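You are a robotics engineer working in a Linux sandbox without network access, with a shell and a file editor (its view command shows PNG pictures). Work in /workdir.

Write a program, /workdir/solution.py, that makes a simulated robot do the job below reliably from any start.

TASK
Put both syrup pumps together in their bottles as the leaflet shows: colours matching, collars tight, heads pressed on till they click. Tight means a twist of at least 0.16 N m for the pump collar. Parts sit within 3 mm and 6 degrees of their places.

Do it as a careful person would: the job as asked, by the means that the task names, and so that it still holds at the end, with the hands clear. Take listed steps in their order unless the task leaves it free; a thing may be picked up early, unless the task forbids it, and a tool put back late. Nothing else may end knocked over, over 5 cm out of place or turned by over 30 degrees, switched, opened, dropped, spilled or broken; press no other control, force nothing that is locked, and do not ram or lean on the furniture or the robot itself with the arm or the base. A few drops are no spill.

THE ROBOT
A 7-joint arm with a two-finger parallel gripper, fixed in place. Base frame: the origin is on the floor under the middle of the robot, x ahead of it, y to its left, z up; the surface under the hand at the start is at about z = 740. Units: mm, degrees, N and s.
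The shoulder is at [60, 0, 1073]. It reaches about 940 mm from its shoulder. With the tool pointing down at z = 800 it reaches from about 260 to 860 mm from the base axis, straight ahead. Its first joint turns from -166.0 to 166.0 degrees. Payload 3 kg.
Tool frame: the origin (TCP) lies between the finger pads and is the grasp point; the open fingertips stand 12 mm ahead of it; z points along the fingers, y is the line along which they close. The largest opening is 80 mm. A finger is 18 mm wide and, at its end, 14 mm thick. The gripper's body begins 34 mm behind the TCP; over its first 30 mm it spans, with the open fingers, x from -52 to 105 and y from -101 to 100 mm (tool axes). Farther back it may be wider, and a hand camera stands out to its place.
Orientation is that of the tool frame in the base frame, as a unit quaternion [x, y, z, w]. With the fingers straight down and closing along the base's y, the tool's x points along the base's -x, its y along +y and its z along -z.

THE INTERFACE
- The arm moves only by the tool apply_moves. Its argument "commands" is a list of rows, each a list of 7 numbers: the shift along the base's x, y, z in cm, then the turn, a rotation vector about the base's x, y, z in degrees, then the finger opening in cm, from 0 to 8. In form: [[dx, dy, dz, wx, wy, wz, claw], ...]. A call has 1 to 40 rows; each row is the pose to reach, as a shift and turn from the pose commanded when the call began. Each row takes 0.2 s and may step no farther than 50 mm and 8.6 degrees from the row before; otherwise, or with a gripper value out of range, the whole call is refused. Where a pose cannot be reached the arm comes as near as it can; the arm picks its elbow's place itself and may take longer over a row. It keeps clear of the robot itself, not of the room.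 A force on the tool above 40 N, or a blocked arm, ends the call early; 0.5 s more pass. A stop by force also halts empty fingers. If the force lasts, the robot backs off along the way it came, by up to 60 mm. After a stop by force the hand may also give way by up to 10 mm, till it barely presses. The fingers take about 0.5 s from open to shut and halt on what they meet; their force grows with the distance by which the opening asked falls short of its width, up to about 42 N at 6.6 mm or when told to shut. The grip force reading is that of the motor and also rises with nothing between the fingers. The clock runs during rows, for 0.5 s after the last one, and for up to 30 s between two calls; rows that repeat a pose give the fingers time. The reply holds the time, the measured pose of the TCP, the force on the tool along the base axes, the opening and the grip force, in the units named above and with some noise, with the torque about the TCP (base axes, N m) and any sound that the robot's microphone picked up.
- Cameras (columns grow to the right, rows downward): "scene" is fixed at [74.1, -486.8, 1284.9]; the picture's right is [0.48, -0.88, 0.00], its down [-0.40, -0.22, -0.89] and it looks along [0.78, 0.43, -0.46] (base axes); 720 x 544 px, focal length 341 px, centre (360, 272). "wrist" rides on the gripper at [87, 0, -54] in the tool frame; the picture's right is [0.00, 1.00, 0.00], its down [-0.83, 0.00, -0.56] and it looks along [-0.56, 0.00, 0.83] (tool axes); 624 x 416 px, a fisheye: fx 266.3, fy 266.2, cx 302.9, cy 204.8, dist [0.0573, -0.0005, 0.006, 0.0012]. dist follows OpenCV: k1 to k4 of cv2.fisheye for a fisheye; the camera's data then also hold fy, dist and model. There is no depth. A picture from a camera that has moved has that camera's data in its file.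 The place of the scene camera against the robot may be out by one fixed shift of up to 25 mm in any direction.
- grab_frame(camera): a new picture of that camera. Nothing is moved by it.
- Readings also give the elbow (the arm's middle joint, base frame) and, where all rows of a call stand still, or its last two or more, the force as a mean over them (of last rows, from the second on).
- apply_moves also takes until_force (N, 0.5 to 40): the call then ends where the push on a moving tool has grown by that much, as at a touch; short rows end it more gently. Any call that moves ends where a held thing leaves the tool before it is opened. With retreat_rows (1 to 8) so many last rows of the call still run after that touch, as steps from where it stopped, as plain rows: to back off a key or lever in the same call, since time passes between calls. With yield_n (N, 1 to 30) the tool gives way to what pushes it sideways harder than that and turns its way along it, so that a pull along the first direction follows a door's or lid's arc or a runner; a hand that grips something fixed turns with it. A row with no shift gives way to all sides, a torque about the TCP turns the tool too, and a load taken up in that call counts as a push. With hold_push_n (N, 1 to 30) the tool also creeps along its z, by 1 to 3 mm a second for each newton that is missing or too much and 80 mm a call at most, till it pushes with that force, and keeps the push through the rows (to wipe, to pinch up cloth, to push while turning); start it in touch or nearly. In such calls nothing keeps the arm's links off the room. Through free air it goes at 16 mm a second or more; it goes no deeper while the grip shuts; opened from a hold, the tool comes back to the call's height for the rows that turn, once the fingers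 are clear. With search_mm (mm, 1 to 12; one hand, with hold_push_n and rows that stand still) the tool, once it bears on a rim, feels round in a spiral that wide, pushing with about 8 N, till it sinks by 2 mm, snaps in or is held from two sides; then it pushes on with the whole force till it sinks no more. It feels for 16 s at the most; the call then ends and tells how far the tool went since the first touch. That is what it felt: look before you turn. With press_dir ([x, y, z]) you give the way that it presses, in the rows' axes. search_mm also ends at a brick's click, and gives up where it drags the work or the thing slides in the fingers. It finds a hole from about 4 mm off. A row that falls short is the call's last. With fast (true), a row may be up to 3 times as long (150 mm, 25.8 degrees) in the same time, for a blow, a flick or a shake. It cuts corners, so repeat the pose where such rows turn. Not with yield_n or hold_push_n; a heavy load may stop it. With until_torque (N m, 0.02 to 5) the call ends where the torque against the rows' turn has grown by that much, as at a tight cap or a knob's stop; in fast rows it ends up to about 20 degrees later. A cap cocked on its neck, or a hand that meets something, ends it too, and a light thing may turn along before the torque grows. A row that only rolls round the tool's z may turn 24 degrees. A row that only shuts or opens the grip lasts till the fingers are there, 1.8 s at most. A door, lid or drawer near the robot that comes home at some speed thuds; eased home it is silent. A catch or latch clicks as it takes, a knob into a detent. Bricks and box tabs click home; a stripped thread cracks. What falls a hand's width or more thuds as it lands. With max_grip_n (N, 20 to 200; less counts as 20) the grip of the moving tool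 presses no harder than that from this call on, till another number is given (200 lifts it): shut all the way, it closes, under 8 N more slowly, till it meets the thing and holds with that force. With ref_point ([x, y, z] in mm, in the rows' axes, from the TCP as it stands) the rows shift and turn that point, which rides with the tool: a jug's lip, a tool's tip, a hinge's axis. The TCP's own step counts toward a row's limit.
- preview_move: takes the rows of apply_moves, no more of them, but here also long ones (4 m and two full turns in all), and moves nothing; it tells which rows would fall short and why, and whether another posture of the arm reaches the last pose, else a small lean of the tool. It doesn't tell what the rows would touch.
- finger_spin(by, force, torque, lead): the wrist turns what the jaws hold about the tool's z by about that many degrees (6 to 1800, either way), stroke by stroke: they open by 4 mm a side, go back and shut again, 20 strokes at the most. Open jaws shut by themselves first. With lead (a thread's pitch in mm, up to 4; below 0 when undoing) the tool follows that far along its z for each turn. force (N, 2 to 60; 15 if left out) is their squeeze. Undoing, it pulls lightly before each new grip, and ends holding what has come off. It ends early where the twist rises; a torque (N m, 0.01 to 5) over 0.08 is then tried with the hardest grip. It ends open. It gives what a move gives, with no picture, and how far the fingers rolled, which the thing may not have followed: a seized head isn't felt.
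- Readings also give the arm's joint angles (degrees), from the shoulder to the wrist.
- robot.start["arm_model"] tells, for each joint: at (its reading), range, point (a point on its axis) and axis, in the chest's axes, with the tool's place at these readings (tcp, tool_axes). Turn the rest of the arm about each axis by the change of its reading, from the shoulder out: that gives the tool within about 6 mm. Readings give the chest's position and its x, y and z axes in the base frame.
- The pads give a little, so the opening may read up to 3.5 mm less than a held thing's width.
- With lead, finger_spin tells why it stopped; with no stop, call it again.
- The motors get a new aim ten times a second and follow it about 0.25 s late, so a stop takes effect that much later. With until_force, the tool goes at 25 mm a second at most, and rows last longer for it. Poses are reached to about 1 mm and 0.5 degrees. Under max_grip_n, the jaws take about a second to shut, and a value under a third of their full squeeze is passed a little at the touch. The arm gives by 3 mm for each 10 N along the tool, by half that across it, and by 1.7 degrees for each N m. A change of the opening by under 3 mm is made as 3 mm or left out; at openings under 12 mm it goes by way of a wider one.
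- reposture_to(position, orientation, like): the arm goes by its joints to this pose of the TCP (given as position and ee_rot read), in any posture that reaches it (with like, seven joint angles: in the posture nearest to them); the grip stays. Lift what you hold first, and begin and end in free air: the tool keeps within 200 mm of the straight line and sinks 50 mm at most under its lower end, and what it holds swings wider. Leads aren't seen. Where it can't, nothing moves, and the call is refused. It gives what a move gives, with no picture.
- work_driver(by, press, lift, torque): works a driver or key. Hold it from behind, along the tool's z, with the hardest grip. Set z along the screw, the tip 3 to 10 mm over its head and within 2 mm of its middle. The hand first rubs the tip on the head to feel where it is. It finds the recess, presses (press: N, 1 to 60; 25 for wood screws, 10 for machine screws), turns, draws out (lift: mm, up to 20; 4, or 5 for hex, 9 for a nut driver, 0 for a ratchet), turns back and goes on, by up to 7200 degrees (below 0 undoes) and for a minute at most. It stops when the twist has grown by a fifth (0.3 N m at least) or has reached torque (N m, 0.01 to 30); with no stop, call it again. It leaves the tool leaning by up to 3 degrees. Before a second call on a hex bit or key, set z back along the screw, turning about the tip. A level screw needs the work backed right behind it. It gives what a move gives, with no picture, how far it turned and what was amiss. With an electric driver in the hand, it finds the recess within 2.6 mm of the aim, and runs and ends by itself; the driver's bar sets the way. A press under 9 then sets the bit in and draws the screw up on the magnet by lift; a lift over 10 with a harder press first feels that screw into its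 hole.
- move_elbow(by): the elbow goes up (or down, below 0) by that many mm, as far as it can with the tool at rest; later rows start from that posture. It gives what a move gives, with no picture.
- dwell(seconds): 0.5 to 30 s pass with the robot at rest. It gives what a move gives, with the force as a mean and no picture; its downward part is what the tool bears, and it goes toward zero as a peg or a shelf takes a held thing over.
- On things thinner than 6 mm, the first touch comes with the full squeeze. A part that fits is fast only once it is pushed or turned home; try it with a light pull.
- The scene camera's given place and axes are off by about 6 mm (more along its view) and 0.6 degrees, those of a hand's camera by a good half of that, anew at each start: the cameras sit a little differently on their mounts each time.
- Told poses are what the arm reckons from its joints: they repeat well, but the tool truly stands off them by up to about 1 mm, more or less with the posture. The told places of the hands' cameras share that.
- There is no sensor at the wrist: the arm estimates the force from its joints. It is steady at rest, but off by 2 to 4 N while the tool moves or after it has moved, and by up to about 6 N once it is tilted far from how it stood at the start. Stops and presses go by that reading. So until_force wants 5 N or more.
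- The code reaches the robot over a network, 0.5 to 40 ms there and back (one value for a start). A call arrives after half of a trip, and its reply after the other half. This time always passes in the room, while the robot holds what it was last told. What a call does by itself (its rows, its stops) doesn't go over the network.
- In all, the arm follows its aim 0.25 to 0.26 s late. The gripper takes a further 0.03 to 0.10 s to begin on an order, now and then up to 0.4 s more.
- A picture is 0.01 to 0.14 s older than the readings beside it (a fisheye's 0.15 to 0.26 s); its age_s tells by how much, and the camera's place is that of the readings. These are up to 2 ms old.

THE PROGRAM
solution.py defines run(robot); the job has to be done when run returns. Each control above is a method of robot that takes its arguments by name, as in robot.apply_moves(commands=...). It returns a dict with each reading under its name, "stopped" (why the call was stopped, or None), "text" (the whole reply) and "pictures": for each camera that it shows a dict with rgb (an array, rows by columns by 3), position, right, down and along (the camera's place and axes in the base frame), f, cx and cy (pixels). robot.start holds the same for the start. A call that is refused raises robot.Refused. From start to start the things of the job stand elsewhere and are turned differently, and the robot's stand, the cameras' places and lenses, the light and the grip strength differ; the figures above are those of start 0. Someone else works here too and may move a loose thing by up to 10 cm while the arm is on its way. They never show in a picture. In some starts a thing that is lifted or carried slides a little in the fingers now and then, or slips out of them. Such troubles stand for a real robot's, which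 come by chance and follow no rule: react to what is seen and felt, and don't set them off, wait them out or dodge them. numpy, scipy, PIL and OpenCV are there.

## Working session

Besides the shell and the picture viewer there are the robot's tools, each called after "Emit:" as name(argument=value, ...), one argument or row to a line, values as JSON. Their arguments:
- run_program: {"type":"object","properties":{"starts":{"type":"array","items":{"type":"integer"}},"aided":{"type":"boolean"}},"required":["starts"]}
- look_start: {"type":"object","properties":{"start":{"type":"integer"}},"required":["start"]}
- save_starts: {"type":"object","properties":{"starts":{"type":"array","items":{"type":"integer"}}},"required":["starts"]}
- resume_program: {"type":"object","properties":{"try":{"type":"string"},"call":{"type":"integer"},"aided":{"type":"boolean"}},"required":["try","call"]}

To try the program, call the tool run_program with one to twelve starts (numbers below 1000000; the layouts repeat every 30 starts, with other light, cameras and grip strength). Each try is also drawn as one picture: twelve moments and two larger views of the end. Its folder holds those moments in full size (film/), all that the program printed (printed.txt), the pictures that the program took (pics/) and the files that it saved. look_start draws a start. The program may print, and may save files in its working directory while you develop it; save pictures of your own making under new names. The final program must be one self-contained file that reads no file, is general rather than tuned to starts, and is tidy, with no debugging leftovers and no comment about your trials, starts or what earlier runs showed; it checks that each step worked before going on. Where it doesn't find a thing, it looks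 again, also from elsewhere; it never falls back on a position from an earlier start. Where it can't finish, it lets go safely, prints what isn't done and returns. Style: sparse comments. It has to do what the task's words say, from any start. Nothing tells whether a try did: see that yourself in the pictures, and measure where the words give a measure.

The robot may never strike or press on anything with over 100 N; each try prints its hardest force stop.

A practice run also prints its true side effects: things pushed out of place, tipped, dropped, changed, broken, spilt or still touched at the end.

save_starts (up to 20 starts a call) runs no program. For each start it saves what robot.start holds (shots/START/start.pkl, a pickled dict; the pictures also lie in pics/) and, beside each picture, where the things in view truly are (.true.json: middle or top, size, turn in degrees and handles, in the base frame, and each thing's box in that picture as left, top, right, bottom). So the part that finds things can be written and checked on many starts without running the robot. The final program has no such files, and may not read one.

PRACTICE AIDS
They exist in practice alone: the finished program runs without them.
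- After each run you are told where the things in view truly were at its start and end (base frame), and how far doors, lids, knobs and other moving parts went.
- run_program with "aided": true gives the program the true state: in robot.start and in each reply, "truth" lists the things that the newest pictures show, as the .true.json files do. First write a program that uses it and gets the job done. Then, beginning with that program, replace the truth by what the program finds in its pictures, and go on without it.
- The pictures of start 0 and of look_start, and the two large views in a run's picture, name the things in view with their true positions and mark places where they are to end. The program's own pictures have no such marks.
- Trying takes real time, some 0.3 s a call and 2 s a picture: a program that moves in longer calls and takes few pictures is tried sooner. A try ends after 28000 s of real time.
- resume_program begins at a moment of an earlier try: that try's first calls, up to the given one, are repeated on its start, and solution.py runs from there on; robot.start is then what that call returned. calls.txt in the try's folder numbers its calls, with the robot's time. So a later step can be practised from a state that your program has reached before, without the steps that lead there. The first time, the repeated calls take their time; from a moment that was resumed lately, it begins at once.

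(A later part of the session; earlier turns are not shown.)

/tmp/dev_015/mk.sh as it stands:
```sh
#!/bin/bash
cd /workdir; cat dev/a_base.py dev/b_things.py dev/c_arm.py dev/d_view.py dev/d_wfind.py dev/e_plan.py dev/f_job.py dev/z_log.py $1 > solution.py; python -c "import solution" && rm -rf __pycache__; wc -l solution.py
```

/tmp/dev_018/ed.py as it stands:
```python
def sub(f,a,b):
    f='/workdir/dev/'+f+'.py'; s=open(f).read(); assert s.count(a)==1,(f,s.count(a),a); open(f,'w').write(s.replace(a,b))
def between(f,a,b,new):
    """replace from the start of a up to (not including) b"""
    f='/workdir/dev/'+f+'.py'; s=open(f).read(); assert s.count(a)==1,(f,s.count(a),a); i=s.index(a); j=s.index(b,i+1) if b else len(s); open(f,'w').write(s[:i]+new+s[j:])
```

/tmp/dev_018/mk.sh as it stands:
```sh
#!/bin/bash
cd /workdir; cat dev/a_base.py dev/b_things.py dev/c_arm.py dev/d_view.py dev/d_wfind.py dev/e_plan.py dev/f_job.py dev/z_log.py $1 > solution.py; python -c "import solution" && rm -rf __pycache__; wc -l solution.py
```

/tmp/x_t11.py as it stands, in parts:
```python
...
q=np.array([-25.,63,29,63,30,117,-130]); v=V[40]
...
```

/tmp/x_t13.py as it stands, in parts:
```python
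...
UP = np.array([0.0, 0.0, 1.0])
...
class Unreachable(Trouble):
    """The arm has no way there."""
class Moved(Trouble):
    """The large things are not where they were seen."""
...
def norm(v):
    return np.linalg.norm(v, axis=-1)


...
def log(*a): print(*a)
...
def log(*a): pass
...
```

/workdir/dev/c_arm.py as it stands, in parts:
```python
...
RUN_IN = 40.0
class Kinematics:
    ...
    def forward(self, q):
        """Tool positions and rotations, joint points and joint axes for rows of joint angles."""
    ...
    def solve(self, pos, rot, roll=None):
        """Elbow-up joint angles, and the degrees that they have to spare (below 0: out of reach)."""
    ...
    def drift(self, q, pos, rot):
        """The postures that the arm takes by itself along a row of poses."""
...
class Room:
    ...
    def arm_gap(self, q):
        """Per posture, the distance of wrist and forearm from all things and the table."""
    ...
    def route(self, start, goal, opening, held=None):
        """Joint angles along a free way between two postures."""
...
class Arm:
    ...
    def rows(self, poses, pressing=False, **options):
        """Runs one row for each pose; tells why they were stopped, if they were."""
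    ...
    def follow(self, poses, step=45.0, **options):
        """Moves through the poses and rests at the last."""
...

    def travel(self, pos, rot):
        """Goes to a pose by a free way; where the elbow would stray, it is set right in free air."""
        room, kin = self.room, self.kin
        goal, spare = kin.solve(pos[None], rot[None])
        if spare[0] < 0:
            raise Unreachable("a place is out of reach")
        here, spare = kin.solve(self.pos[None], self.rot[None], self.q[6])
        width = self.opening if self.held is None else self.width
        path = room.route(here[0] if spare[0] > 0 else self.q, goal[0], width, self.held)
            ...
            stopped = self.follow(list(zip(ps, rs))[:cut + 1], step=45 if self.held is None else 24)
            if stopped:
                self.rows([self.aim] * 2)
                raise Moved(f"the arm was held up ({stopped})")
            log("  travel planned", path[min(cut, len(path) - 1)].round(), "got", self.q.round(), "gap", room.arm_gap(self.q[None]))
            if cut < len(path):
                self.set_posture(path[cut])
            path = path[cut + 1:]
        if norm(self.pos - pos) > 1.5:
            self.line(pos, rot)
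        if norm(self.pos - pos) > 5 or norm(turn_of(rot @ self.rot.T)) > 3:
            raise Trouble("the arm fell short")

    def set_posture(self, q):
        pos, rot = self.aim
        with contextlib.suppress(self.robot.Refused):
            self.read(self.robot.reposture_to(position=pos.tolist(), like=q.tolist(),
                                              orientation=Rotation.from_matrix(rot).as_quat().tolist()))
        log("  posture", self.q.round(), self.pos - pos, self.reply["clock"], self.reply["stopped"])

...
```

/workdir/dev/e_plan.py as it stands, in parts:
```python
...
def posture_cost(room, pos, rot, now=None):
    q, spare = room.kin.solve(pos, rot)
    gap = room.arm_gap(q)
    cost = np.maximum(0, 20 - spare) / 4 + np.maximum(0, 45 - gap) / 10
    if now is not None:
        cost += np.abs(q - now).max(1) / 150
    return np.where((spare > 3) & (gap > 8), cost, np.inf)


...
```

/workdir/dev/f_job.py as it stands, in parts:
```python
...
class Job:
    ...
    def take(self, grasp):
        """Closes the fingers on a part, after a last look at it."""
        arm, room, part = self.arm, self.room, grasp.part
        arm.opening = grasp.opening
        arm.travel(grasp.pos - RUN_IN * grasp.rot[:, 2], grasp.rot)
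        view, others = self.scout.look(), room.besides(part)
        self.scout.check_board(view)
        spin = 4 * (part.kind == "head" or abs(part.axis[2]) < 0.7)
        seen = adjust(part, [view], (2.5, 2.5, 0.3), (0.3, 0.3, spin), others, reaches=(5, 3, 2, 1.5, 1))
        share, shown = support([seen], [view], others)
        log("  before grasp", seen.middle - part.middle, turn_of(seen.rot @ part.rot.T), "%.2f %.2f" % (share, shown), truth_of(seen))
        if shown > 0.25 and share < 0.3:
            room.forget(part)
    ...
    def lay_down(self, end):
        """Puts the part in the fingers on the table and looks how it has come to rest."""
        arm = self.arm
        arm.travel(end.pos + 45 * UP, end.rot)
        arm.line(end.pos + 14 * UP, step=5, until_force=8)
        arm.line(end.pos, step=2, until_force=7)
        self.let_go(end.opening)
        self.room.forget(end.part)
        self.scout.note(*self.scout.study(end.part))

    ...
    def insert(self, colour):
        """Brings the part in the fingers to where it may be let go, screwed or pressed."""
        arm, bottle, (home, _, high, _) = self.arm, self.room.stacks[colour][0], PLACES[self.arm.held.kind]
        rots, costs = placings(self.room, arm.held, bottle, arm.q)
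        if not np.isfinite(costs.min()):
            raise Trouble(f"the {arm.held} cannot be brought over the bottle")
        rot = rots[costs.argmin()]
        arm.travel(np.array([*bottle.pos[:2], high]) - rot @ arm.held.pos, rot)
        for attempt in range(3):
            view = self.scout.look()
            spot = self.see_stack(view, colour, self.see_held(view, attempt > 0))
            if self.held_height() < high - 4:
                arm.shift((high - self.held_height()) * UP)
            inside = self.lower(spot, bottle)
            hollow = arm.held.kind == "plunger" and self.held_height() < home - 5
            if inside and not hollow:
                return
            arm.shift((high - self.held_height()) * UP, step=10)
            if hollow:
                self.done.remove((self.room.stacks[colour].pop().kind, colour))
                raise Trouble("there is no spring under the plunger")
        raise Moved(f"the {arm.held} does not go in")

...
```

```bash
cd /workdir; sed -n 212,228p runs/021_start41/log.txt | cut -c1-200; echo; sed -n 258,292p runs/021_start36/log.txt | grep -v judge | cut -c1-200
```

```text
  rows 12 {'until_force': 9} [ 464.2 -267.9  754.8] off [ 0.1 -0.5 -0.7] F [-0.7  0.4  1.2] w 24.5 t 260.5 AG 28.6  
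  rows 2  [ 464.3 -267.8  754.8] off [ 0.2 -0.2 -0.5] F [-0.6  0.4  1.3] w 6.1 t 261.6 AG 28.1  
  held [-63.8  -0.   14.3] [-9.9 -0.   1.7] 6.1
  rows 4  [ 464.  -267.7  824.9] off [-0.2 -0.1 -0.3] F [-0.4  0.1  1.6] w 6.1 t 262.9 AG 57.8  
  rows 26  [558.3 113.2 988.1] off [-0.   0.3  0.1] F [-0.3 -0.3  1.7] w 6.1 t 269.3 AG 154.1  
  travel planned [ 14.   1.  -0. 130.  -5.  51. -30.] got [-14.   1.  28. 130.  -5.  51. -30.] gap [154.1]
  posture [-14.   1.  28. 130.  -5.  51. -30.] [ 0.3  0.  -0.2] 270.9 None
  rows 4  [547.3 162.4 992.9] off [-0.6  0.2  0.4] F [-0.2 -0.9  1.1] w 6.1 t 272.2 AG 146.1  
  travel planned [ 20.   1.  -0. 130.  -6.  51. -15.] got [-11.   0.  30. 130.  -6.  51. -15.] gap [146.1]
  posture [-11.   0.  30. 130.  -6.  51. -15.] [-0.4 -0.2  0.2] 273.8 None
  rows 2  [544.  178.2 993.4] off [ 0.6 -0.3 -0.6] F [ 0.5 -1.3  1.3] w 6.1 t 274.8 AG 143.9  
  travel planned [ 22.   0.  -0. 130.  -7.  51. -10.] got [-10.   1.  31. 130.  -7.  51. -10.] gap [143.9]
  posture [-10.   1.  31. 130.  -7.  51. -10.] [ 0.4 -0.2 -0.5] 276.4 None
  rows 2  [537.4 195.  996.1] off [-0.8  0.3  0.6] F [-0.2 -0.2  1.1] w 6.1 t 277.3 AG 140.0  
  travel planned [ 24.   0.  -0. 130.  -7.  50.  -5.] got [ -8.   0.  32. 130.  -8.  50.  -5.] gap [140.]
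  posture [ -8.   0.  32. 130.  -8.  50.  -5.] [-0.5  0.1  0.4] 278.9 None
  rows 2  [533.7 210.4 996.9] off [ 1.1 -0.3 -0.2] F [-0.5 -1.7  0.4] w 6.1 t 279.9 AG 138.1  

  before grasp [ 0.  -0.3  0.1] [-0.2  0.2 -0. ] 0.86 1.00 err [-1.1  0.3  1. ] tilt 88 yaw 143.0
  rows 2  [ 427.2 -191.9  778.1] off [-0.4  0.1 -0.3] F [2.  0.4 1.8] w 45.6 t 285.8 AG 33.5  
  rows 12 {'until_force': 9} [ 442.1 -172.3  756.9] off [ 0.2  0.5 -0.2] F [ 0.6 -0.1  1. ] w 45.6 t 288.8 AG 12.6  
  rows 2  [ 442.1 -172.3  756.9] off [ 0.1  0.4 -0.2] F [0.8 0.  0.8] w 22.4 t 289.9 AG 12.6  
  held [13.4  0.  15.5] [-6.4  0.  -7.7] 22.4
  rows 4  [ 441.7 -172.5  827. ] off [-0.3  0.1 -0. ] F [ 2.2  0.8 -1.6] w 22.4 t 291.2 AG 35.2  
  rows 26  [ 666.7   31.3 1012.3] off [-0.3 -0.4 -0.2] F [1.8 0.5 2.2] w 22.4 t 297.2 AG 97.8  
  travel planned [  7.   6.   0. 130.  64.  11. -76.] got [-13.   6.  20. 131.  61.   9. -74.] gap [97.8]
  view 39 real 801
  in hand [-1.   0.1  0.6] [ 0.3 -1.2  0. ] 0.24 err [ 4.2 -7.6  1.1] tilt 9 yaw 2.0 nominal err [ 2.4 -8.8  0.8] tilt 9 yaw 2.0
  SLID? [1.4 1.7 0.3] [ 8.9 -0.7  0.1] 0.79 err [-1.3 -0.7  0.3] tilt 9 yaw 2.0
  stack [-0.5  0.   0. ] 0.83 0.65
  rows 3  [ 667.4   33.4 1012.8] off [ 0.5 -0.3  0.5] F [ 1.5 -0.2  0.8] w 22.4 t 301.2 AG 88.2  
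  rows 15 {'until_force': 7} [667.5  33.  946.4] off [ 0.6 -0.7 -0.2] F [ 2.3  0.4 -0.5] w 22.4 t 304.8 AG 70.8  
  rows 31 {'until_force': 7} [667.1  34.  887.6] off [0.2 0.3 1. ] F [1.7 0.7 3.8] w 22.4 t 311.5 AG 34.2  
  lowered to 866.0 [1.7 0.7 3.8] 22.4
  rows 2  [667.1  34.  886.8] off [ 0.2  0.2 -0. ] F [1.4 0.4 1.8] w 48.4 t 312.6 AG 33.7  
  rows 4  [666.5  33.8 926.8] off [-0.5 -0.  -0. ] F [ 0.9  1.6 -1.3] w 48.4 t 313.9 AG 53.6  
  rows 2  [667.   33.4 930.6] off [ 0.  -0.3 -0.5] F [ 0.3  0.7 -0.2] w 48.4 t 315.0 AG 56.6  
  travel planned [-19.  19.  18. 137. -19. -15. -10.] got [-39.  27.  53. 130.  62. -18. -90.] gap [56.6]
  posture [-23.  20.  22. 138. -12. -15. -17.] [ 0.3  0.3 -0. ] 317.6 None
  rows 11  [679.1  25.3 928.7] off [-0.5 -0.3  0.2] F [0.7 0.5 0.5] w 48.4 t 320.4 AG 126.9  
  travel planned [-11.  18.  13. 125.  -4.  21. -96.] got [-41.  24.  42. 124. -31.  24. -77.] gap [126.9]
  posture [-12.  18.  14. 125.  -4.  20. -96.] [-0.2  0.4  0.3] 322.0 None
  rows 10  [667.1  31.  944.5] off [ 0.5 -0.5 -0.5] F [0.6 0.8 0. ] w 48.4 t 324.5 AG 148.9  
  travel planned [   3.   18.    0.  113.    0.   48. -160.] got [ -20.   20.   24.  113.  -11.   49. -152.] gap [148.9]
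  view 40 real 844
  rows 13  [666.4  31.9 945. ] off [-0.2  0.4  0. ] F [0.3 0.4 0.6] w 48.4 t 327.9 AG 149.2  
  travel planned [  3.  18.   0. 113.   0.  48. -75.] got [ -9.  19.  13. 113.  -6.  48. -71.] gap [149.2]
  view 41 real 849
  rows 13  [666.5  31.5 944.6] off [-0.1 -0.  -0.4] F [-0.2  0.3  1.2] w 48.4 t 331.3 AG 148.1  
  travel planned [  3.  18.   0. 113.   0.  48.  10.] got [  2.  18.   1. 114.  -0.  48.  10.] gap [148.1]
  view 42 real 853
  follow [-0.3  0.6  0. ] [-0.3  0.6  0. ] 0.75
  inspect barrel [ 0.6  0.8 -0.4] [-0.   0.2 -0. ] 0.82 err [-1.   0.4 -0.4] tilt 0 yaw 2.0
```

```bash
cd /workdir; sed -n 250,258p runs/021_start36/log.txt | grep -v judge | cut -c1-200; sed -n 355,404p runs/021_start36/log.txt | grep -v judge | cut -c1-200
```

```text
found spring [ 643.1 -156.2  764. ] [ 0.  0. 10.] 2.05 err [-0.9 -0.2  0. ] tilt 0 yaw -15.0
found spring [ 712.6 -271.4  764. ] [ 0.  0. 10.] 2.14 err [-0.4  0.6  0. ] tilt 0 yaw -164.0
  grasp barrel cost 20.5 lean 40.0 h 21.0 open 45.1 [ 441.9 -172.5  757.1] [ 4.5  6.  -6.6] [4.  5.3 7.5]
  rows 11  [ 424.1 -196.4  783.5] off [ 0.1  0.1 -0.2] F [0.9 1.5 1.9] w 45.6 t 284.6 AG 38.9  
  travel planned [-43.  23.   0. 141.  71.  52.  20.] got [-38.  23.  -5. 141.  72.  53.  20.] gap [38.9]
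  view 38 real 779
  before grasp [ 0.  -0.3  0.1] [-0.2  0.2 -0. ] 0.86 1.00 err [-1.1  0.3  1. ] tilt 88 yaw 143.0
  travel planned [  3.  18.   0. 113.   0.  48.  10.] got [  3.  18.   0. 114.  -0.  48.  10.] gap [148.9]
  view 51 real 964
  rows 13  [666.7  31.5 944.9] off [ 0.1 -0.  -0.1] F [0.3 0.2 0.9] w 31.6 t 400.2 AG 148.9  
  travel planned [  3.  18.   0. 113.   0.  48. -75.] got [ -8.  19.  12. 113.  -5.  49. -72.] gap [148.9]
  view 52 real 969
  follow [-0.1  0.4  0. ] [0.4 0.5 0. ] 0.76
  inspect spring ['0.090', '0.109', '0.095'] err [-1.4 -0.5  0. ] tilt 0 yaw -7.0
## plunger red 400.2 call 163
  grasp red plunger cost 8.7 lean -35.0 h 42.0 open 29.0 [ 915.2 -173.4  782. ] [ 5.5 -1.5 -8.2] [ 7.9 -2.1  5.7]
  rows 14  [ 892.4 -167.5  815. ] off [-0.7 -0.1  0.2] F [1.3 0.8 0.8] w 28.8 t 420.5 AG 56.9  
  travel planned [ -11.   65.   -1.   68.   -7.   13. -170.] got [ -22.   66.   13.   66.  -35.   16. -154.] gap [56.9]
  view 53 real 1005
  before grasp [0.6 0.4 0. ] [0.1 0.1 0. ] 0.80 1.00 err [-0.1  0.1 -0.2] tilt 0 yaw -84.0
  rows 2  [ 898.2 -167.7  807.7] off [ 0.1  0.5 -0.5] F [0.2 0.6 1. ] w 28.8 t 421.8 AG 44.0  
  rows 12 {'until_force': 9} [ 916.5 -175.1  786.1] off [ 0.6 -2.1  4.1] F [-1.1  0.8  1.1] w 28.8 t 424.7 AG -2.6  
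  rows 2  [ 916.7 -174.7  785.7] off [ 0.2  0.4 -0.4] F [-0.4  0.6  0.7] w 9.6 t 425.8 AG -2.5  
  held [-27.6   0.   36.9] [ 5.8 -0.  -8.2] 9.6
  rows 4  [ 915.6 -172.9  851.9] off [-0.9  2.1 -4.1] F [0.  1.4 0. ] w 9.6 t 427.2 AG 47.0  
  rows 2  [ 913.  -171.   853.1] off [0.6 0.1 0.6] F [ 1.  -0.8  0. ] w 9.6 t 428.2 AG 52.2  
  travel planned [ -11.   65.   -0.   62.   -6.   18. -171.] got [ -22.   66.   16.   60.  -34.   22. -157.] gap [52.2]
  posture [ -12.   65.    1.   62.   -9.   19. -170.] [0.4 1.  0.1] 429.5 None
  rows 12  [ 716.6 -133.3  851.7] off [-0.2 -0.6 -0.2] F [0.6 0.3 0.7] w 9.6 t 432.4 AG 70.9  
  travel planned [  -5.   35.   -6.  121.   -2.  -11. -172.] got [  -4.   35.  -10.  121.  -16.  -11. -159.] gap [70.9]
  rows 20  [651.  153.7 942.1] off [-0.2 -0.9  0. ] F [0.5 0.9 1.2] w 9.6 t 437.2 AG 51.9  
  travel planned [  25.   16.  -17.  133.  -42.   -4. -134.] got [  28.   16.  -19.  134.  -34.   -5. -141.] gap [51.9]
  view 54 real 1032
  in hand [-0.7 -0.  -0.3] [-0.  -0.6  0. ] 0.69 err [-0.6  0.6 -0.5] tilt 0 yaw -62.0 nominal err [-0.1  0.6 -0.2] tilt 0 yaw -62.0
  SLID? [-0.7 -0.  -0.3] [-0.  -0.6  0. ] 0.74 err [-0.6  0.6 -0.5] tilt 0 yaw -62.0
  stack [-0.5  0.1  0. ] 0.88 0.49
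  rows 2  [650.9 154.3 942.1] off [-0.1 -0.5 -0. ] F [0.5 0.5 1.2] w 9.6 t 439.0 AG 50.6  
  rows 4 {'until_force': 7} [650.6 154.8 931.4] off [-0.4  0.   0.1] F [0.1 0.3 1.2] w 9.6 t 440.3 AG 45.5  
  rows 14 {'until_force': 7} [650.6 154.  914.1] off [-0.4 -0.8  6.8] F [1.  0.7 2.1] w 9.6 t 443.3 AG 36.9 stopped in row 12: the force on the tool changed by as much as was asked; the commanded po 
  lowered to 867.8 [1.  0.7 2.1] 9.6
  rows 2  [650.5 153.9 914. ] off [-0.1 -0.1 -0.1] F [1.  0.3 1.5] w 32.8 t 444.4 AG 36.2  
  rows 4  [627.4 151.  946.4] off [ 0.1  0.  -0.1] F [ 1.8  0.7 -0.1] w 32.8 t 445.7 AG 32.9  
  rows 2  [627.3 151.7 947.7] off [-0.   0.6 -0.1] F [0.9 0.8 0.6] w 32.8 t 446.8 AG 33.8  
  travel planned [  28.   13.  -22.  134.  -62.   -5. -116.] got [  38.   13.  -29.  138.  -37.   -7. -138.] gap [33.8]
  posture [  28.   13.  -22.  134.  -59.   -5. -118.] [-0.1  0.4 -0.5] 448.1 None
  rows 8  [650.2 154.3 983.6] off [ 0.1 -0.1  1.1] F [ 1.3 -0.6  0.3] w 32.8 t 450.2 AG 150.8  
  travel planned [  15.   16.    0.  111.    0.   53. -160.] got [  10.   16.    5.  111.   -2.   53. -159.] gap [150.8]
  view 55 real 1054
  rows 13  [650.3 153.9 982.7] off [ 0.2 -0.5  0.2] F [0.1 1.3 1.5] w 32.8 t 453.6 AG 149.4  
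  travel planned [ 15.  16.   0. 111.   0.  53. -75.] got [ 18.  16.  -4. 111.   1.  53. -76.] gap [149.4]
  view 56 real 1060
  rows 13  [650.1 154.1 982.6] off [ 0.  -0.3  0.1] F [0.  0.6 0.8] w 32.8 t 457.1 AG 148.9  
  travel planned [ 15.  16.   0. 111.   0.  53.  10.] got [ 29.  16. -15. 111.   5.  53.   6.] gap [148.9]
  view 57 real 1065
  follow [-0.  0.  0.] [0.7 0.1 0. ] 0.73
  inspect red plunger [-0.1 -0.5 -0.9] [ 0.1 -0.3  0. ] 0.70 err [-0.1 -0.1 -1.2] tilt 0 yaw -62.0
## plunger green 457.1 call 187
```

```bash
cd /workdir/dev; python - <<'E'
from ed import *
between('c_arm','''    def travel(self, pos, rot):''','''        if norm(self.pos - pos) > 1.5:''','''    def travel(self, pos, rot, onward=0.0):
        """Goes to a pose by a free way, ready for a shift onward; a straying elbow is set right in free air."""
        room, kin = self.room, self.kin
        goal, spare = kin.solve(pos[None], rot[None])
        if spare[0] < 0:
            raise Unreachable("a place is out of reach")
        here, spare = kin.solve(self.pos[None], self.rot[None], self.q[6])
        width = self.opening if self.held is None else self.width
        path = room.route(here[0] if spare[0] > 0 else self.q, goal[0], width, self.held)
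        further = np.linspace(pos, pos + onward, 6), [rot] * 6
        while len(path):
            ps, rs = kin.forward(path)[:2]
            ps[-1], rs[-1] = pos, rot
            real, cut = kin.drift(self.q, ps, rs), len(path)
            astray = self.astray(real, path)
            astray[-1] |= self.astray(kin.drift(real[-1], *further), kin.drift(path[-1], *further)).any()
            if astray.any():
                free = np.flatnonzero((room.gap(path, width, self.held) > 20) & (np.abs(path[:, 1]) > 8))
                turns = [*free[free <= astray.argmax()][::-1], *free[free > astray.argmax()]]
                cut = next((i for i in turns if room.gap(np.linspace(real[i], path[i], 7), width, self.held).min() > 15), cut)
            stopped = self.follow(list(zip(ps, rs))[:cut + 1], step=45 if self.held is None else 24)
            if stopped:
                self.rows([self.aim] * 2)
                raise Moved(f"the arm was held up ({stopped})")
            log("  travel planned", path[min(cut, len(path) - 1)].round(), "got", self.q.round(), "gap", room.arm_gap(self.q[None]))
            if cut < len(path):
                self.set_posture(path[cut])
            path = path[cut + 1:]
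''')
sub('c_arm','''    def set_posture(self, q):''','''    def astray(self, real, planned):
        """Which postures are worse than the planned ones."""
        gap = self.room.arm_gap(real)
        near = (gap < np.minimum(self.room.arm_gap(planned), 45) - 7) | (self.kin.spare(real) < 2)
        return near | (np.abs(real - planned)[:, 2] > np.where(gap < 90, 15, 30))

    def set_posture(self, q):''')
sub('e_plan','''    cost = np.maximum(0, 20 - spare) / 4 + np.maximum(0, 45 - gap) / 10
''','''    cost = np.maximum(0, 20 - spare) / 4 + np.maximum(0, 45 - gap) / 10 + np.maximum(0, 20 - np.abs(q[:, 5])) / 12
''')
sub('f_job','''        arm.travel(grasp.pos - RUN_IN * grasp.rot[:, 2], grasp.rot)''','''        arm.travel(grasp.pos - RUN_IN * grasp.rot[:, 2], grasp.rot, RUN_IN * grasp.rot[:, 2])''')
sub('f_job','''        arm.travel(end.pos + 45 * UP, end.rot)''','''        arm.travel(end.pos + 45 * UP, end.rot, -45 * UP)''')
sub('f_job','''        arm.travel(np.array([*bottle.pos[:2], high]) - rot @ arm.held.pos, rot)''','''        arm.travel(np.array([*bottle.pos[:2], high]) - rot @ arm.held.pos, rot, (home - high) * UP)''')
E
cat ed.py; sed -n '/def travel/,/def fingers/p' c_arm.py; cat y.sh; cat g7.py
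```

```text
def sub(f,a,b):
    f='/workdir/dev/'+f+'.py'; s=open(f).read(); assert s.count(a)==1,(f,s.count(a),a); open(f,'w').write(s.replace(a,b))
def between(f,a,b,new):
    """replace from the start of a up to (not including) b"""
    f='/workdir/dev/'+f+'.py'; s=open(f).read(); assert s.count(a)==1,(f,s.count(a),a); i=s.index(a); j=s.index(b,i+1) if b else len(s); open(f,'w').write(s[:i]+new+s[j:])
    def travel(self, pos, rot, onward=0.0):
        """Goes to a pose by a free way, ready for a shift onward; a straying elbow is set right in free air."""
        room, kin = self.room, self.kin
        goal, spare = kin.solve(pos[None], rot[None])
        if spare[0] < 0:
            raise Unreachable("a place is out of reach")
        here, spare = kin.solve(self.pos[None], self.rot[None], self.q[6])
        width = self.opening if self.held is None else self.width
        path = room.route(here[0] if spare[0] > 0 else self.q, goal[0], width, self.held)
        further = np.linspace(pos, pos + onward, 6), [rot] * 6
        while len(path):
            ps, rs = kin.forward(path)[:2]
            ps[-1], rs[-1] = pos, rot
            real, cut = kin.drift(self.q, ps, rs), len(path)
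            astray = self.astray(real, path)
            astray[-1] |= self.astray(kin.drift(real[-1], *further), kin.drift(path[-1], *further)).any()
            if astray.any():
                free = np.flatnonzero((room.gap(path, width, self.held) > 20) & (np.abs(path[:, 1]) > 8))
                turns = [*free[free <= astray.argmax()][::-1], *free[free > astray.argmax()]]
                cut = next((i for i in turns if room.gap(np.linspace(real[i], path[i], 7), width, self.held).min() > 15), cut)
            stopped = self.follow(list(zip(ps, rs))[:cut + 1], step=45 if self.held is None else 24)
            if stopped:
                self.rows([self.aim] * 2)
                raise Moved(f"the arm was held up ({stopped})")
            log("  travel planned", path[min(cut, len(path) - 1)].round(), "got", self.q.round(), "gap", room.arm_gap(self.q[None]))
            if cut < len(path):
                self.set_posture(path[cut])
            path = path[cut + 1:]
        if norm(self.pos - pos) > 1.5:
            self.line(pos, rot)
        if norm(self.pos - pos) > 5 or norm(turn_of(rot @ self.rot.T)) > 3:
            raise Trouble("the arm fell short")

    def astray(self, real, planned):
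        """Which postures are worse than the planned ones."""
        gap = self.room.arm_gap(real)
        near = (gap < np.minimum(self.room.arm_gap(planned), 45) - 7) | (self.kin.spare(real) < 2)
        return near | (np.abs(real - planned)[:, 2] > np.where(gap < 90, 15, 30))

    def set_posture(self, q):
        pos, rot = self.aim
        with contextlib.suppress(self.robot.Refused):
            self.read(self.robot.reposture_to(position=pos.tolist(), like=q.tolist(),
                                              orientation=Rotation.from_matrix(rot).as_quat().tolist()))
        log("  posture", self.q.round(), self.pos - pos, self.reply["clock"], self.reply["stopped"])

    def fingers(self, opening, **options):
#!/bin/bash
cd /workdir; (cat dev/a_base.py dev/b_things.py dev/c_arm.py dev/d_view.py dev/d_wfind.py dev/e_plan.py dev/off.py; sed '/^if sys.argv\[1:\]:/,$d' dev/g3.py; cat dev/$1.py) > /tmp/y_$1.py; n=$1; shift; OMP_NUM_THREADS=1 python /tmp/y_$n.py "$@"
# planner test with next_move: y.sh g7 seed count (random scatter) | y.sh g7 seed layouts
rng=np.random.default_rng(int(sys.argv[1])); q=np.array([0,20,0,100,0,60,0.]); stat={}
def scatter(room,rng):
    room.loose=[]
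    for k,x in (('barrel',80),('spring',-5),('plunger',-90)):
        for y,col in ((-50,'red'),(50,'green')):
            while True:
                c=room.board.at(x,y,0.)+level(rng.uniform(0,360))*rng.uniform(25,115)
                ly=k=='barrel' or rng.random()<0.25
                p=Thing(k,[0,0,0],about_z(rng.uniform(0,360))@about_y({'barrel':85,'spring':90,'plunger':93}[k]) if ly else None,col if k=='plunger' else None); p=p.moved(c-p.middle)
                sk=p.skin(); p=p.moved(p.pos+UP*(room.floor(sk)-sk[:,2]).max())
                if not ly and np.ptp(room.floor(sk))>0: continue
                if KDTree(np.vstack([x.skin()[:,:2] for x in room.things]+[leaflet_skin(room.leaflet)[:,:2]])).query(p.skin()[:,:2])[0].min()>4 and all(norm((p.middle-h.pos)[:2])>20 for h in room.holders): break
            room.loose.append(p)
lay=sys.argv[2].startswith('range')
for it in (eval(sys.argv[2]) if lay else range(int(sys.argv[2]))):
    n=it if lay else rng.choice([i for i in range(30) if i!=19])
    if n==19: continue
    room=make_room(n,rng); o='%2d'%n
    if not lay: scatter(room,rng)
    for kind,colour in list(itertools.product(PLACES,('red','green')))[:10 if lay else 6]:
        t=time.time(); b=room.stacks[colour][0]; r='ok'
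        for k in range(6):
            parts=[p for p in room.loose if p.kind==kind and p.colour in(None,colour)]
            if not parts: o+=' -'; break
            try: g,e=next_move(room,parts,b,q)
            except Lost:
                p=parts[0]; r='fail'; o+=' FAIL'+kind[0]+str(((p.middle-room.board.centre)@about_z(room.board.yaw))[:2].round())+'r%d'%norm(p.middle[:2])+'LS'[int(p.axis[2]>.7)]
                pickle.dump((room,p,b),open('/tmp/fail_%s_%d_%s.pkl'%(sys.argv[1],it,kind),'wb')); room.loose.remove(p); break
            room.loose.remove(g.part)
            if e is None: o+=' %s%d'%(kind[0],g.cost); break
            room.loose.append(e.part); o+=' MOVE%s%d'%(g.part.kind[0],g.cost); r='move'
        stat[kind,r]=stat.get((kind,r),0)+1
        room.stacks[colour].append(Thing(kind,[*b.pos[:2],PLACES[kind][0]],b.rot))
        if time.time()-t>12: o+='(%ds)'%(time.time()-t)
    if 'FAIL' in o or 'MOVE' in o or 's)' in o: print(it,o,flush=True)
print(stat)
```

```bash
cd /workdir; cp dev/g7.py dev/g7b.py; (dev/y.sh g7 1 "range(15)" > /tmp/p0.txt 2>&1 & dev/y.sh g7b 1 "range(15,30)" > /tmp/p1.txt 2>&1; wait); cat /tmp/p0.txt /tmp/p1.txt; dev/mk.sh
```

```text
0  0 b11 MOVEb9 b11(12s) s0 s6 p0 p0 c1 c1 h2 h2
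6  6 b13 b17 s0 s0 p8(14s) p0 c2 c2 h1 h2
14 14 b8 MOVEb4 b8(15s) s0 s3 p0 p0 c1 c2 h1 h2
{('barrel', 'ok'): 28, ('barrel', 'move'): 2, ('spring', 'ok'): 30, ('plunger', 'ok'): 30, ('collar', 'ok'): 30, ('head', 'ok'): 30}
{('barrel', 'ok'): 28, ('spring', 'ok'): 28, ('plunger', 'ok'): 28, ('collar', 'ok'): 28, ('head', 'ok'): 28}
1994 solution.py
```

Emit:
run_program(
  starts=[66,71,51,52,53,56,57,58,59,60,61,62],
  aided=true,
)

```text
start 66: the program ran to its end; ended at 697 s after 283 calls; force stops 0; side effects: none; picture: runs/022_start66/film.png
truly, at the start (base frame, mm): syrup stand middle [659.0, 93.0, 803.0], turned -82.0 degrees; pump barrel middle [492.0, -126.0, 754.0], turned 143.0 degrees; pump spring middle [713.0, -273.0, 764.0], turned -163.0 degrees; red plunger middle [916.0, -173.0, 765.0], turned -84.0 degrees; pump barrel middle [541.0, -330.0, 761.0], turned -96.0 degrees; pump spring middle [643.0, -158.0, 764.0], turned -15.0 degrees; green plunger middle [784.0, -267.0, 774.0], turned -73.0 degrees; pump collar middle [720.0, 330.0, 760.0], turned 90.0 degrees; red pump head middle [605.0, 430.0, 756.0], turned 90.0 degrees; pump collar middle [720.0, 430.0, 760.0], turned 90.0 degrees; green pump head middle [605.0, 330.0, 756.0], turned 90.0 degrees; syrup pump leaflet middle [386.0, 100.0, 873.0], turned 90.0 degrees
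truly, at the end (base frame, mm): syrup stand middle [659.0, 93.0, 803.0], turned -82.0 degrees; red plunger middle [650.0, 154.0, 893.0], turned -18.0 degrees; pump collar middle [651.0, 154.0, 870.0], turned 52.0 degrees; red pump head middle [636.0, 152.0, 918.0], turned -82.0 degrees; pump collar middle [668.0, 32.0, 871.0], turned 59.0 degrees; green pump head middle [654.0, 29.0, 917.0], turned -81.0 degrees; syrup pump leaflet middle [386.0, 100.0, 873.0], turned 90.0 degrees; drying board middle [660.0, -199.0, 782.0], turned 90.0 degrees
  SEARCH 859.4 [ -0.5  -0.5 859.4] stopped in row 5: it sank and bears again, or is held from two sides; the c real 1501

start 71: the program ran to its end; ended at 711 s after 310 calls; force stops 0; side effects: none; picture: runs/022_start71/film.png
truly, at the start (base frame, mm): syrup stand middle [743.0, 19.0, 803.0], turned 27.0 degrees; pump barrel middle [457.0, -252.0, 752.0], turned 15.0 degrees; pump spring middle [674.0, -220.0, 764.0], turned 24.0 degrees; red plunger middle [772.0, -349.0, 774.0], turned -80.0 degrees; pump barrel middle [636.0, -280.0, 761.0], turned 16.0 degrees; pump spring middle [550.0, -345.0, 764.0], turned 21.0 degrees; green plunger middle [819.0, -279.0, 765.0], turned 18.0 degrees; pump collar middle [720.0, 280.0, 760.0], turned 90.0 degrees; red pump head middle [605.0, 380.0, 756.0], turned 90.0 degrees; pump collar middle [720.0, 380.0, 760.0], turned 90.0 degrees; green pump head middle [605.0, 280.0, 756.0], turned 90.0 degrees; syrup pump leaflet middle [400.0, 40.0, 873.0], turned 90.0 degrees
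truly, at the end (base frame, mm): syrup stand middle [743.0, 19.0, 803.0], turned 27.0 degrees; pump collar middle [688.0, -9.0, 871.0], turned 63.0 degrees; red pump head middle [694.0, -22.0, 918.0], turned 27.0 degrees; pump collar middle [798.0, 47.0, 871.0], turned 49.0 degrees; green pump head middle [805.0, 34.0, 918.0], turned 27.0 degrees; pump tray middle [660.0, 330.0, 746.0], turned 90.0 degrees; drying board middle [660.0, -250.0, 782.0], turned 90.0 degrees; syrup pump leaflet middle [400.0, 40.0, 873.0], turned 90.0 degrees
DROP stopped in row 14: the held thing left the tool; the commanded pose is now the measured one [687.6  -9.7 
  MOVE barrel [-3.9  9.2  1. ] [ 444.7 -222.4  756.5] 23.6 23.6 cost 7.1 [ 369.2 -336.9  756.8]
DROP stopped in row 6: the held thing left the tool; the commanded pose is now the measured one [ 390.4 -307.4
TROUBLE the barrel slipped out real 1502

start 51: the program ran to its end; ended at 596 s after 253 calls; force stops 0; side effects: none; picture: runs/022_start51/film.png
truly, at the start (base frame, mm): syrup stand middle [643.0, 42.0, 803.0], turned -79.0 degrees; pump barrel middle [568.0, -301.0, 761.0], turned 59.0 degrees; pump spring middle [609.0, -349.0, 764.0], turned -9.0 degrees; red plunger middle [718.0, -377.0, 774.0], turned 74.0 degrees; pump barrel middle [564.0, -235.0, 761.0], turned 93.0 degrees; pump spring middle [641.0, -213.0, 764.0], turned 76.0 degrees; green plunger middle [796.0, -224.0, 765.0], turned 106.0 degrees; pump collar middle [670.0, 280.0, 760.0], turned 90.0 degrees; red pump head middle [555.0, 380.0, 756.0], turned 90.0 degrees; pump collar middle [670.0, 380.0, 760.0], turned 90.0 degrees; green pump head middle [555.0, 280.0, 756.0], turned 90.0 degrees; syrup pump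 leaflet middle [340.0, 62.0, 873.0], turned 91.0 degrees; drying board middle [610.0, -250.0, 782.0], turned 90.0 degrees
truly, at the end (base frame, mm): syrup stand middle [642.0, 42.0, 803.0], turned -79.0 degrees; red plunger middle [630.0, 103.0, 893.0], turned 86.0 degrees; pump collar middle [654.0, -19.0, 870.0], turned 86.0 degrees; red pump head middle [615.0, 100.0, 918.0], turned -79.0 degrees; pump collar middle [630.0, 103.0, 871.0], turned 79.0 degrees; green pump head middle [641.0, -22.0, 917.0], turned -78.0 degrees; drying board middle [610.0, -250.0, 782.0], turned 90.0 degrees; syrup pump leaflet middle [340.0, 62.0, 873.0], turned 91.0 degrees
 real 1298

start 52: the program ran to its end; ended at 639 s after 273 calls; force stops 0; side effects: none; picture: runs/022_start52/film.png
truly, at the start (base frame, mm): syrup stand middle [701.0, 154.0, 803.0], turned -8.0 degrees; pump barrel middle [595.0, -147.0, 761.0], turned 85.0 degrees; pump spring middle [679.0, -245.0, 764.0], turned 63.0 degrees; red plunger middle [792.0, -150.0, 774.0], turned -57.0 degrees; pump barrel middle [711.0, -183.0, 761.0], turned -27.0 degrees; pump spring middle [576.0, -249.0, 764.0], turned -62.0 degrees; green plunger middle [893.0, -219.0, 765.0], turned 118.0 degrees; pump collar middle [720.0, 380.0, 760.0], turned 90.0 degrees; red pump head middle [605.0, 480.0, 756.0], turned 90.0 degrees; pump collar middle [720.0, 480.0, 760.0], turned 90.0 degrees; green pump head middle [605.0, 380.0, 756.0], turned 90.0 degrees; syrup pump leaflet middle [391.0, 161.0, 873.0], turned 91.0 degrees; pump tray middle [660.0, 430.0, 746.0], turned 90.0 degrees
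truly, at the end (base frame, mm): syrup stand middle [701.0, 154.0, 803.0], turned -8.0 degrees; pump collar middle [639.0, 163.0, 870.0], turned 67.0 degrees; red pump head middle [637.0, 148.0, 917.0], turned -8.0 degrees; pump collar middle [762.0, 146.0, 871.0], turned 70.0 degrees; green pump head middle [760.0, 131.0, 918.0], turned -8.0 degrees; syrup pump leaflet middle [391.0, 161.0, 873.0], turned 91.0 degrees; pump tray middle [660.0, 430.0, 746.0], turned 90.0 degrees; drying board middle [660.0, -150.0, 782.0], turned 90.0 degrees
truly, parts that move: snack box right back ear turns from 90 (shut) to 0 (open) degrees: 0 at the start, 0 to 0 on the way, 0 at the end; snack box back wall turns from 90 (shut) to 0 (open) degrees: 0 at the start, 0 to 0 on the way, 0 at the end; snack box left back ear turns from 90 (shut) to 0 (open) degrees: 0 at the start, 0 to 0 on the way, 0 at the end
  MEND real 1387

start 53: the simulator could not run this start; take another

start 56: the program ran to its end; ended at 653 s after 295 calls; force stops 0; side effects: none; picture: runs/022_start56/film.png
truly, at the start (base frame, mm): syrup stand middle [654.0, 53.0, 803.0], turned 9.0 degrees; pump barrel middle [661.0, -309.0, 761.0], turned 7.0 degrees; pump spring middle [574.0, -139.0, 764.0], turned -77.0 degrees; red plunger middle [746.0, -280.0, 774.0], turned 103.0 degrees; pump barrel middle [434.0, -205.0, 755.0], turned 81.0 degrees; pump spring middle [617.0, -328.0, 764.0], turned -80.0 degrees; green plunger middle [802.0, -142.0, 765.0], turned 98.0 degrees; pump collar middle [670.0, 330.0, 760.0], turned 90.0 degrees; red pump head middle [555.0, 430.0, 756.0], turned 90.0 degrees; pump collar middle [670.0, 430.0, 760.0], turned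 90.0 degrees; green pump head middle [555.0, 330.0, 756.0], turned 90.0 degrees; syrup pump leaflet middle [337.0, 103.0, 873.0], turned 89.0 degrees; pump tray middle [610.0, 380.0, 746.0], turned 90.0 degrees
truly, at the end (base frame, mm): syrup stand middle [652.0, 52.0, 803.0], turned 10.0 degrees; red plunger middle [591.0, 42.0, 893.0], turned 112.0 degrees; pump collar middle [591.0, 42.0, 871.0], turned 42.0 degrees; red pump head middle [594.0, 28.0, 918.0], turned 9.0 degrees; pump collar middle [714.0, 63.0, 871.0], turned 56.0 degrees; green pump head middle [717.0, 48.0, 918.0], turned 10.0 degrees; drying board middle [610.0, -200.0, 782.0], turned 90.0 degrees; syrup pump leaflet middle [337.0, 103.0, 873.0], turned 89.0 degrees; pump tray middle [610.0, 380.0, 746.0], turned 90.0 degrees
TROUBLE the green head is no longer where it was real 1459

start 57: the program ran to its end; ended at 656 s after 284 calls; force stops 0; side effects: none; picture: runs/022_start57/film.png
truly, at the start (base frame, mm): syrup stand middle [654.0, 182.0, 803.0], turned 4.0 degrees; pump barrel middle [595.0, -226.0, 761.0], turned -97.0 degrees; pump spring middle [581.0, -109.0, 764.0], turned 127.0 degrees; red plunger middle [810.0, 30.0, 774.0], turned -35.0 degrees; pump barrel middle [672.0, -215.0, 761.0], turned 17.0 degrees; pump spring middle [643.0, -110.0, 764.0], turned 164.0 degrees; green plunger middle [785.0, -117.0, 774.0], turned -164.0 degrees; pump collar middle [720.0, 430.0, 760.0], turned 90.0 degrees; red pump head middle [605.0, 530.0, 756.0], turned 90.0 degrees; pump collar middle [720.0, 530.0, 760.0], turned 90.0 degrees; green pump head middle [605.0, 430.0, 756.0], turned 90.0 degrees; syrup pump leaflet middle [400.0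, 190.0, 873.0], turned 90.0 degrees
truly, at the end (base frame, mm): syrup stand middle [654.0, 183.0, 803.0], turned 4.0 degrees; red plunger middle [593.0, 178.0, 893.0], turned -16.0 degrees; green plunger middle [716.0, 187.0, 893.0], turned -175.0 degrees; pump collar middle [592.0, 178.0, 871.0], turned 52.0 degrees; red pump head middle [593.0, 164.0, 918.0], turned 3.0 degrees; pump collar middle [716.0, 187.0, 870.0], turned 94.0 degrees; green pump head middle [717.0, 172.0, 918.0], turned 5.0 degrees; syrup pump leaflet middle [400.0, 190.0, 873.0], turned 90.0 degrees; drying board middle [704.0, -112.0, 782.0], turned 94.0 degrees; pump tray middle [660.0, 480.0, 746.0], turned 90.0 degrees
  MEND real 1426

start 58: the program ran to its end; ended at 668 s after 309 calls; force stops 0; side effects: none; picture: runs/022_start58/film.png
truly, at the start (base frame, mm): syrup stand middle [661.0, 74.0, 803.0], turned -7.0 degrees; pump barrel middle [549.0, -357.0, 760.0], turned 89.0 degrees; pump spring middle [660.0, -165.0, 764.0], turned -29.0 degrees; red plunger middle [770.0, -227.0, 774.0], turned -32.0 degrees; pump barrel middle [547.0, -264.0, 761.0], turned 97.0 degrees; pump spring middle [482.0, -311.0, 764.0], turned 139.0 degrees; green plunger middle [748.0, -173.0, 774.0], turned -170.0 degrees; pump collar middle [670.0, 280.0, 760.0], turned 90.0 degrees; red pump head middle [555.0, 380.0, 756.0], turned 90.0 degrees; pump collar middle [670.0, 380.0, 760.0], turned 90.0 degrees; green pump head middle [555.0, 280.0, 756.0], turned 90.0 degrees; syrup pump leaflet middle [354.0, 40.0, 873.0], turned 90.0 degrees; drying board middle [624.0, -272.0, 782.0], turned 93.0 degrees
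truly, at the end (base frame, mm): syrup stand middle [661.0, 74.0, 803.0], turned -7.0 degrees; pump collar middle [600.0, 82.0, 871.0], turned 110.0 degrees; red pump head middle [598.0, 68.0, 917.0], turned -6.0 degrees; pump collar middle [723.0, 66.0, 871.0], turned 48.0 degrees; green pump head middle [722.0, 51.0, 918.0], turned -7.0 degrees; pump tray middle [610.0, 330.0, 746.0], turned 90.0 degrees; syrup pump leaflet middle [354.0, 40.0, 873.0], turned 90.0 degrees
DROP stopped in row 20: the held thing left the tool; the commanded pose is now the measured one [705.2 -18.5 
TROUBLE the spring slipped out
  MEND
  MEND real 1464

start 59: the program ran to its end; ended at 745 s after 318 calls; force stops 0; side effects: none; picture: runs/022_start59/film.png
truly, at the start (base frame, mm): syrup stand middle [660.0, 174.0, 803.0], turned -16.0 degrees; pump barrel middle [655.0, -250.0, 754.0], turned 60.0 degrees; pump spring middle [699.0, -152.0, 764.0], turned -158.0 degrees; red plunger middle [787.0, 22.0, 774.0], turned -27.0 degrees; pump barrel middle [604.0, -120.0, 761.0], turned 34.0 degrees; pump spring middle [596.0, -215.0, 764.0], turned -25.0 degrees; green plunger middle [851.0, -145.0, 747.0], turned 65.0 degrees; pump collar middle [720.0, 430.0, 760.0], turned 90.0 degrees; red pump head middle [605.0, 530.0, 756.0], turned 90.0 degrees; pump collar middle [720.0, 530.0, 760.0], turned 90.0 degrees; green pump head middle [605.0, 430.0, 756.0], turned 90.0 degrees; syrup pump leaflet middle [393.0, 176.0, 873.0], turned 91.0 degrees
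truly, at the end (base frame, mm): syrup stand middle [659.0, 173.0, 803.0], turned -16.0 degrees; pump collar middle [600.0, 190.0, 871.0], turned 63.0 degrees; red pump head middle [595.0, 176.0, 918.0], turned -16.0 degrees; pump collar middle [719.0, 156.0, 870.0], turned 75.0 degrees; green pump head middle [715.0, 142.0, 917.0], turned -16.0 degrees; syrup pump leaflet middle [393.0, 176.0, 873.0], turned 91.0 degrees; drying board middle [660.0, -100.0, 782.0], turned 90.0 degrees; pump tray middle [660.0, 480.0, 746.0], turned 90.0 degrees
truly, parts that move: snack box right back ear turns from 90 (shut) to 0 (open) degrees: 0 at the start, 0 to 0 on the way, 0 at the end; snack box back wall turns from 90 (shut) to 0 (open) degrees: 0 at the start, 0 to 0 on the way, 0 at the end; snack box left back ear turns from 90 (shut) to 0 (open) degrees: 0 at the start, 0 to 0 on the way, 0 at the end
  MOVE green plunger [ 9.9 -0.7 -1.1] [ 831.3 -143.8  754.3] 16.4 16.4 cost 4.6 [721.6 -91.4 765.4]
TROUBLE the collar is no longer where it was real 1603

start 60: the program ran to its end; ended at 675 s after 283 calls; force stops 0; side effects: none; picture: runs/022_start60/film.png
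truly, at the start (base frame, mm): syrup stand middle [650.0, 58.0, 803.0], turned -21.0 degrees; pump barrel middle [549.0, -368.0, 761.0], turned 116.0 degrees; pump spring middle [632.0, -247.0, 764.0], turned -24.0 degrees; red plunger middle [687.0, -160.0, 774.0], turned 178.0 degrees; pump barrel middle [581.0, -288.0, 761.0], turned -145.0 degrees; pump spring middle [522.0, -228.0, 764.0], turned 158.0 degrees; green plunger middle [766.0, -262.0, 774.0], turned -46.0 degrees; pump collar middle [670.0, 280.0, 760.0], turned 90.0 degrees; red pump head middle [555.0, 380.0, 756.0], turned 90.0 degrees; pump collar middle [670.0, 380.0, 760.0], turned 90.0 degrees; green pump head middle [555.0, 280.0, 756.0], turned 90.0 degrees; syrup pump leaflet middle [336.0, 25.0, 873.0], turned 90.0 degrees
truly, at the end (base frame, mm): syrup stand middle [650.0, 58.0, 803.0], turned -21.0 degrees; red plunger middle [592.0, 80.0, 893.0], turned -128.0 degrees; pump collar middle [592.0, 80.0, 870.0], turned 54.0 degrees; red pump head middle [587.0, 66.0, 918.0], turned -22.0 degrees; pump collar middle [708.0, 35.0, 871.0], turned 45.0 degrees; green pump head middle [702.0, 22.0, 918.0], turned -22.0 degrees; syrup pump leaflet middle [336.0, 25.0, 873.0], turned 90.0 degrees; drying board middle [623.0, -261.0, 782.0], turned 89.0 degrees; pump tray middle [610.0, 330.0, 746.0], turned 90.0 degrees
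truly, parts that move: snack box right back ear turns from 90 (shut) to 0 (open) degrees: 0 at the start, 0 to 0 on the way, 0 at the end; snack box back wall turns from 90 (shut) to 0 (open) degrees: 0 at the start, 0 to 0 on the way, 0 at the end; snack box left back ear turns from 90 (shut) to 0 (open) degrees: 0 at the start, 0 to 0 on the way, 0 at the end
  MOVE barrel [-5.9  8.   0.9] [ 593.8 -305.5  765.8] 7.0 7.0 cost 7.6 [ 400.5 -316.2  757.1] real 1466

start 61: the program ran to its end; ended at 624 s after 274 calls; force stops 0; side effects: none; picture: runs/022_start61/film.png
truly, at the start (base frame, mm): syrup stand middle [698.0, 214.0, 803.0], turned 170.0 degrees; pump barrel middle [717.0, -203.0, 760.0], turned -117.0 degrees; pump spring middle [502.0, -82.0, 755.0], turned 89.0 degrees; red plunger middle [775.0, -183.0, 774.0], turned 102.0 degrees; pump barrel middle [631.0, -86.0, 761.0], turned 70.0 degrees; pump spring middle [644.0, -149.0, 764.0], turned 179.0 degrees; green plunger middle [786.0, -232.0, 774.0], turned 9.0 degrees; pump collar middle [720.0, 430.0, 760.0], turned 90.0 degrees; red pump head middle [605.0, 530.0, 756.0], turned 90.0 degrees; pump collar middle [720.0, 530.0, 760.0], turned 90.0 degrees; green pump head middle [605.0, 430.0, 756.0], turned 90.0 degrees; syrup pump leaflet middle [388.0, 190.0, 873.0], turned 92.0 degrees; drying board middle [672.0, -91.0, 782.0], turned 89.0 degrees
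truly, at the end (base frame, mm): syrup stand middle [698.0, 214.0, 803.0], turned 170.0 degrees; red plunger middle [759.0, 203.0, 893.0], turned 106.0 degrees; pump collar middle [759.0, 203.0, 871.0], turned 83.0 degrees; red pump head middle [761.0, 217.0, 918.0], turned 170.0 degrees; pump collar middle [637.0, 224.0, 870.0], turned 21.0 degrees; green pump head middle [640.0, 239.0, 918.0], turned 170.0 degrees; syrup pump leaflet middle [388.0, 190.0, 873.0], turned 92.0 degrees; pump tray middle [660.0, 480.0, 746.0], turned 90.0 degrees; drying board middle [672.0, -91.0, 782.0], turned 89.0 degrees
  MEND real 1362

start 62: the program ran to its end; ended at 672 s after 307 calls; force stops 0; side effects: none; picture: runs/022_start62/film.png
truly, at the start (base frame, mm): syrup stand middle [734.0, 134.0, 803.0], turned -173.0 degrees; pump barrel middle [754.0, -28.0, 761.0], turned -144.0 degrees; pump spring middle [576.0, -153.0, 764.0], turned -71.0 degrees; red plunger middle [784.0, -238.0, 774.0], turned 175.0 degrees; pump barrel middle [726.0, -125.0, 764.0], turned 40.0 degrees; pump spring middle [678.0, -204.0, 764.0], turned 74.0 degrees; green plunger middle [838.0, -121.0, 774.0], turned 154.0 degrees; pump collar middle [770.0, 380.0, 760.0], turned 90.0 degrees; red pump head middle [655.0, 480.0, 756.0], turned 90.0 degrees; pump collar middle [770.0, 480.0, 760.0], turned 90.0 degrees; green pump head middle [655.0, 380.0, 756.0], turned 90.0 degrees; syrup pump leaflet middle [438.0, 154.0, 873.0], turned 91.0 degrees
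truly, at the end (base frame, mm): syrup stand middle [734.0, 134.0, 803.0], turned -173.0 degrees; red plunger middle [797.0, 141.0, 893.0], turned -178.0 degrees; pump collar middle [796.0, 142.0, 871.0], turned 101.0 degrees; red pump head middle [795.0, 156.0, 918.0], turned -173.0 degrees; pump collar middle [673.0, 127.0, 871.0], turned 24.0 degrees; green pump head middle [670.0, 141.0, 918.0], turned -173.0 degrees; syrup pump leaflet middle [438.0, 154.0, 873.0], turned 91.0 degrees; drying board middle [710.0, -150.0, 782.0], turned 90.0 degrees; pump tray middle [710.0, 430.0, 746.0], turned 90.0 degrees
  MEND
  SEARCH 860.8 [ -1.5   1.  860.8] stopped in row 5: it sank and bears again, or is held from two sides; the c
  MEND real 1477
```

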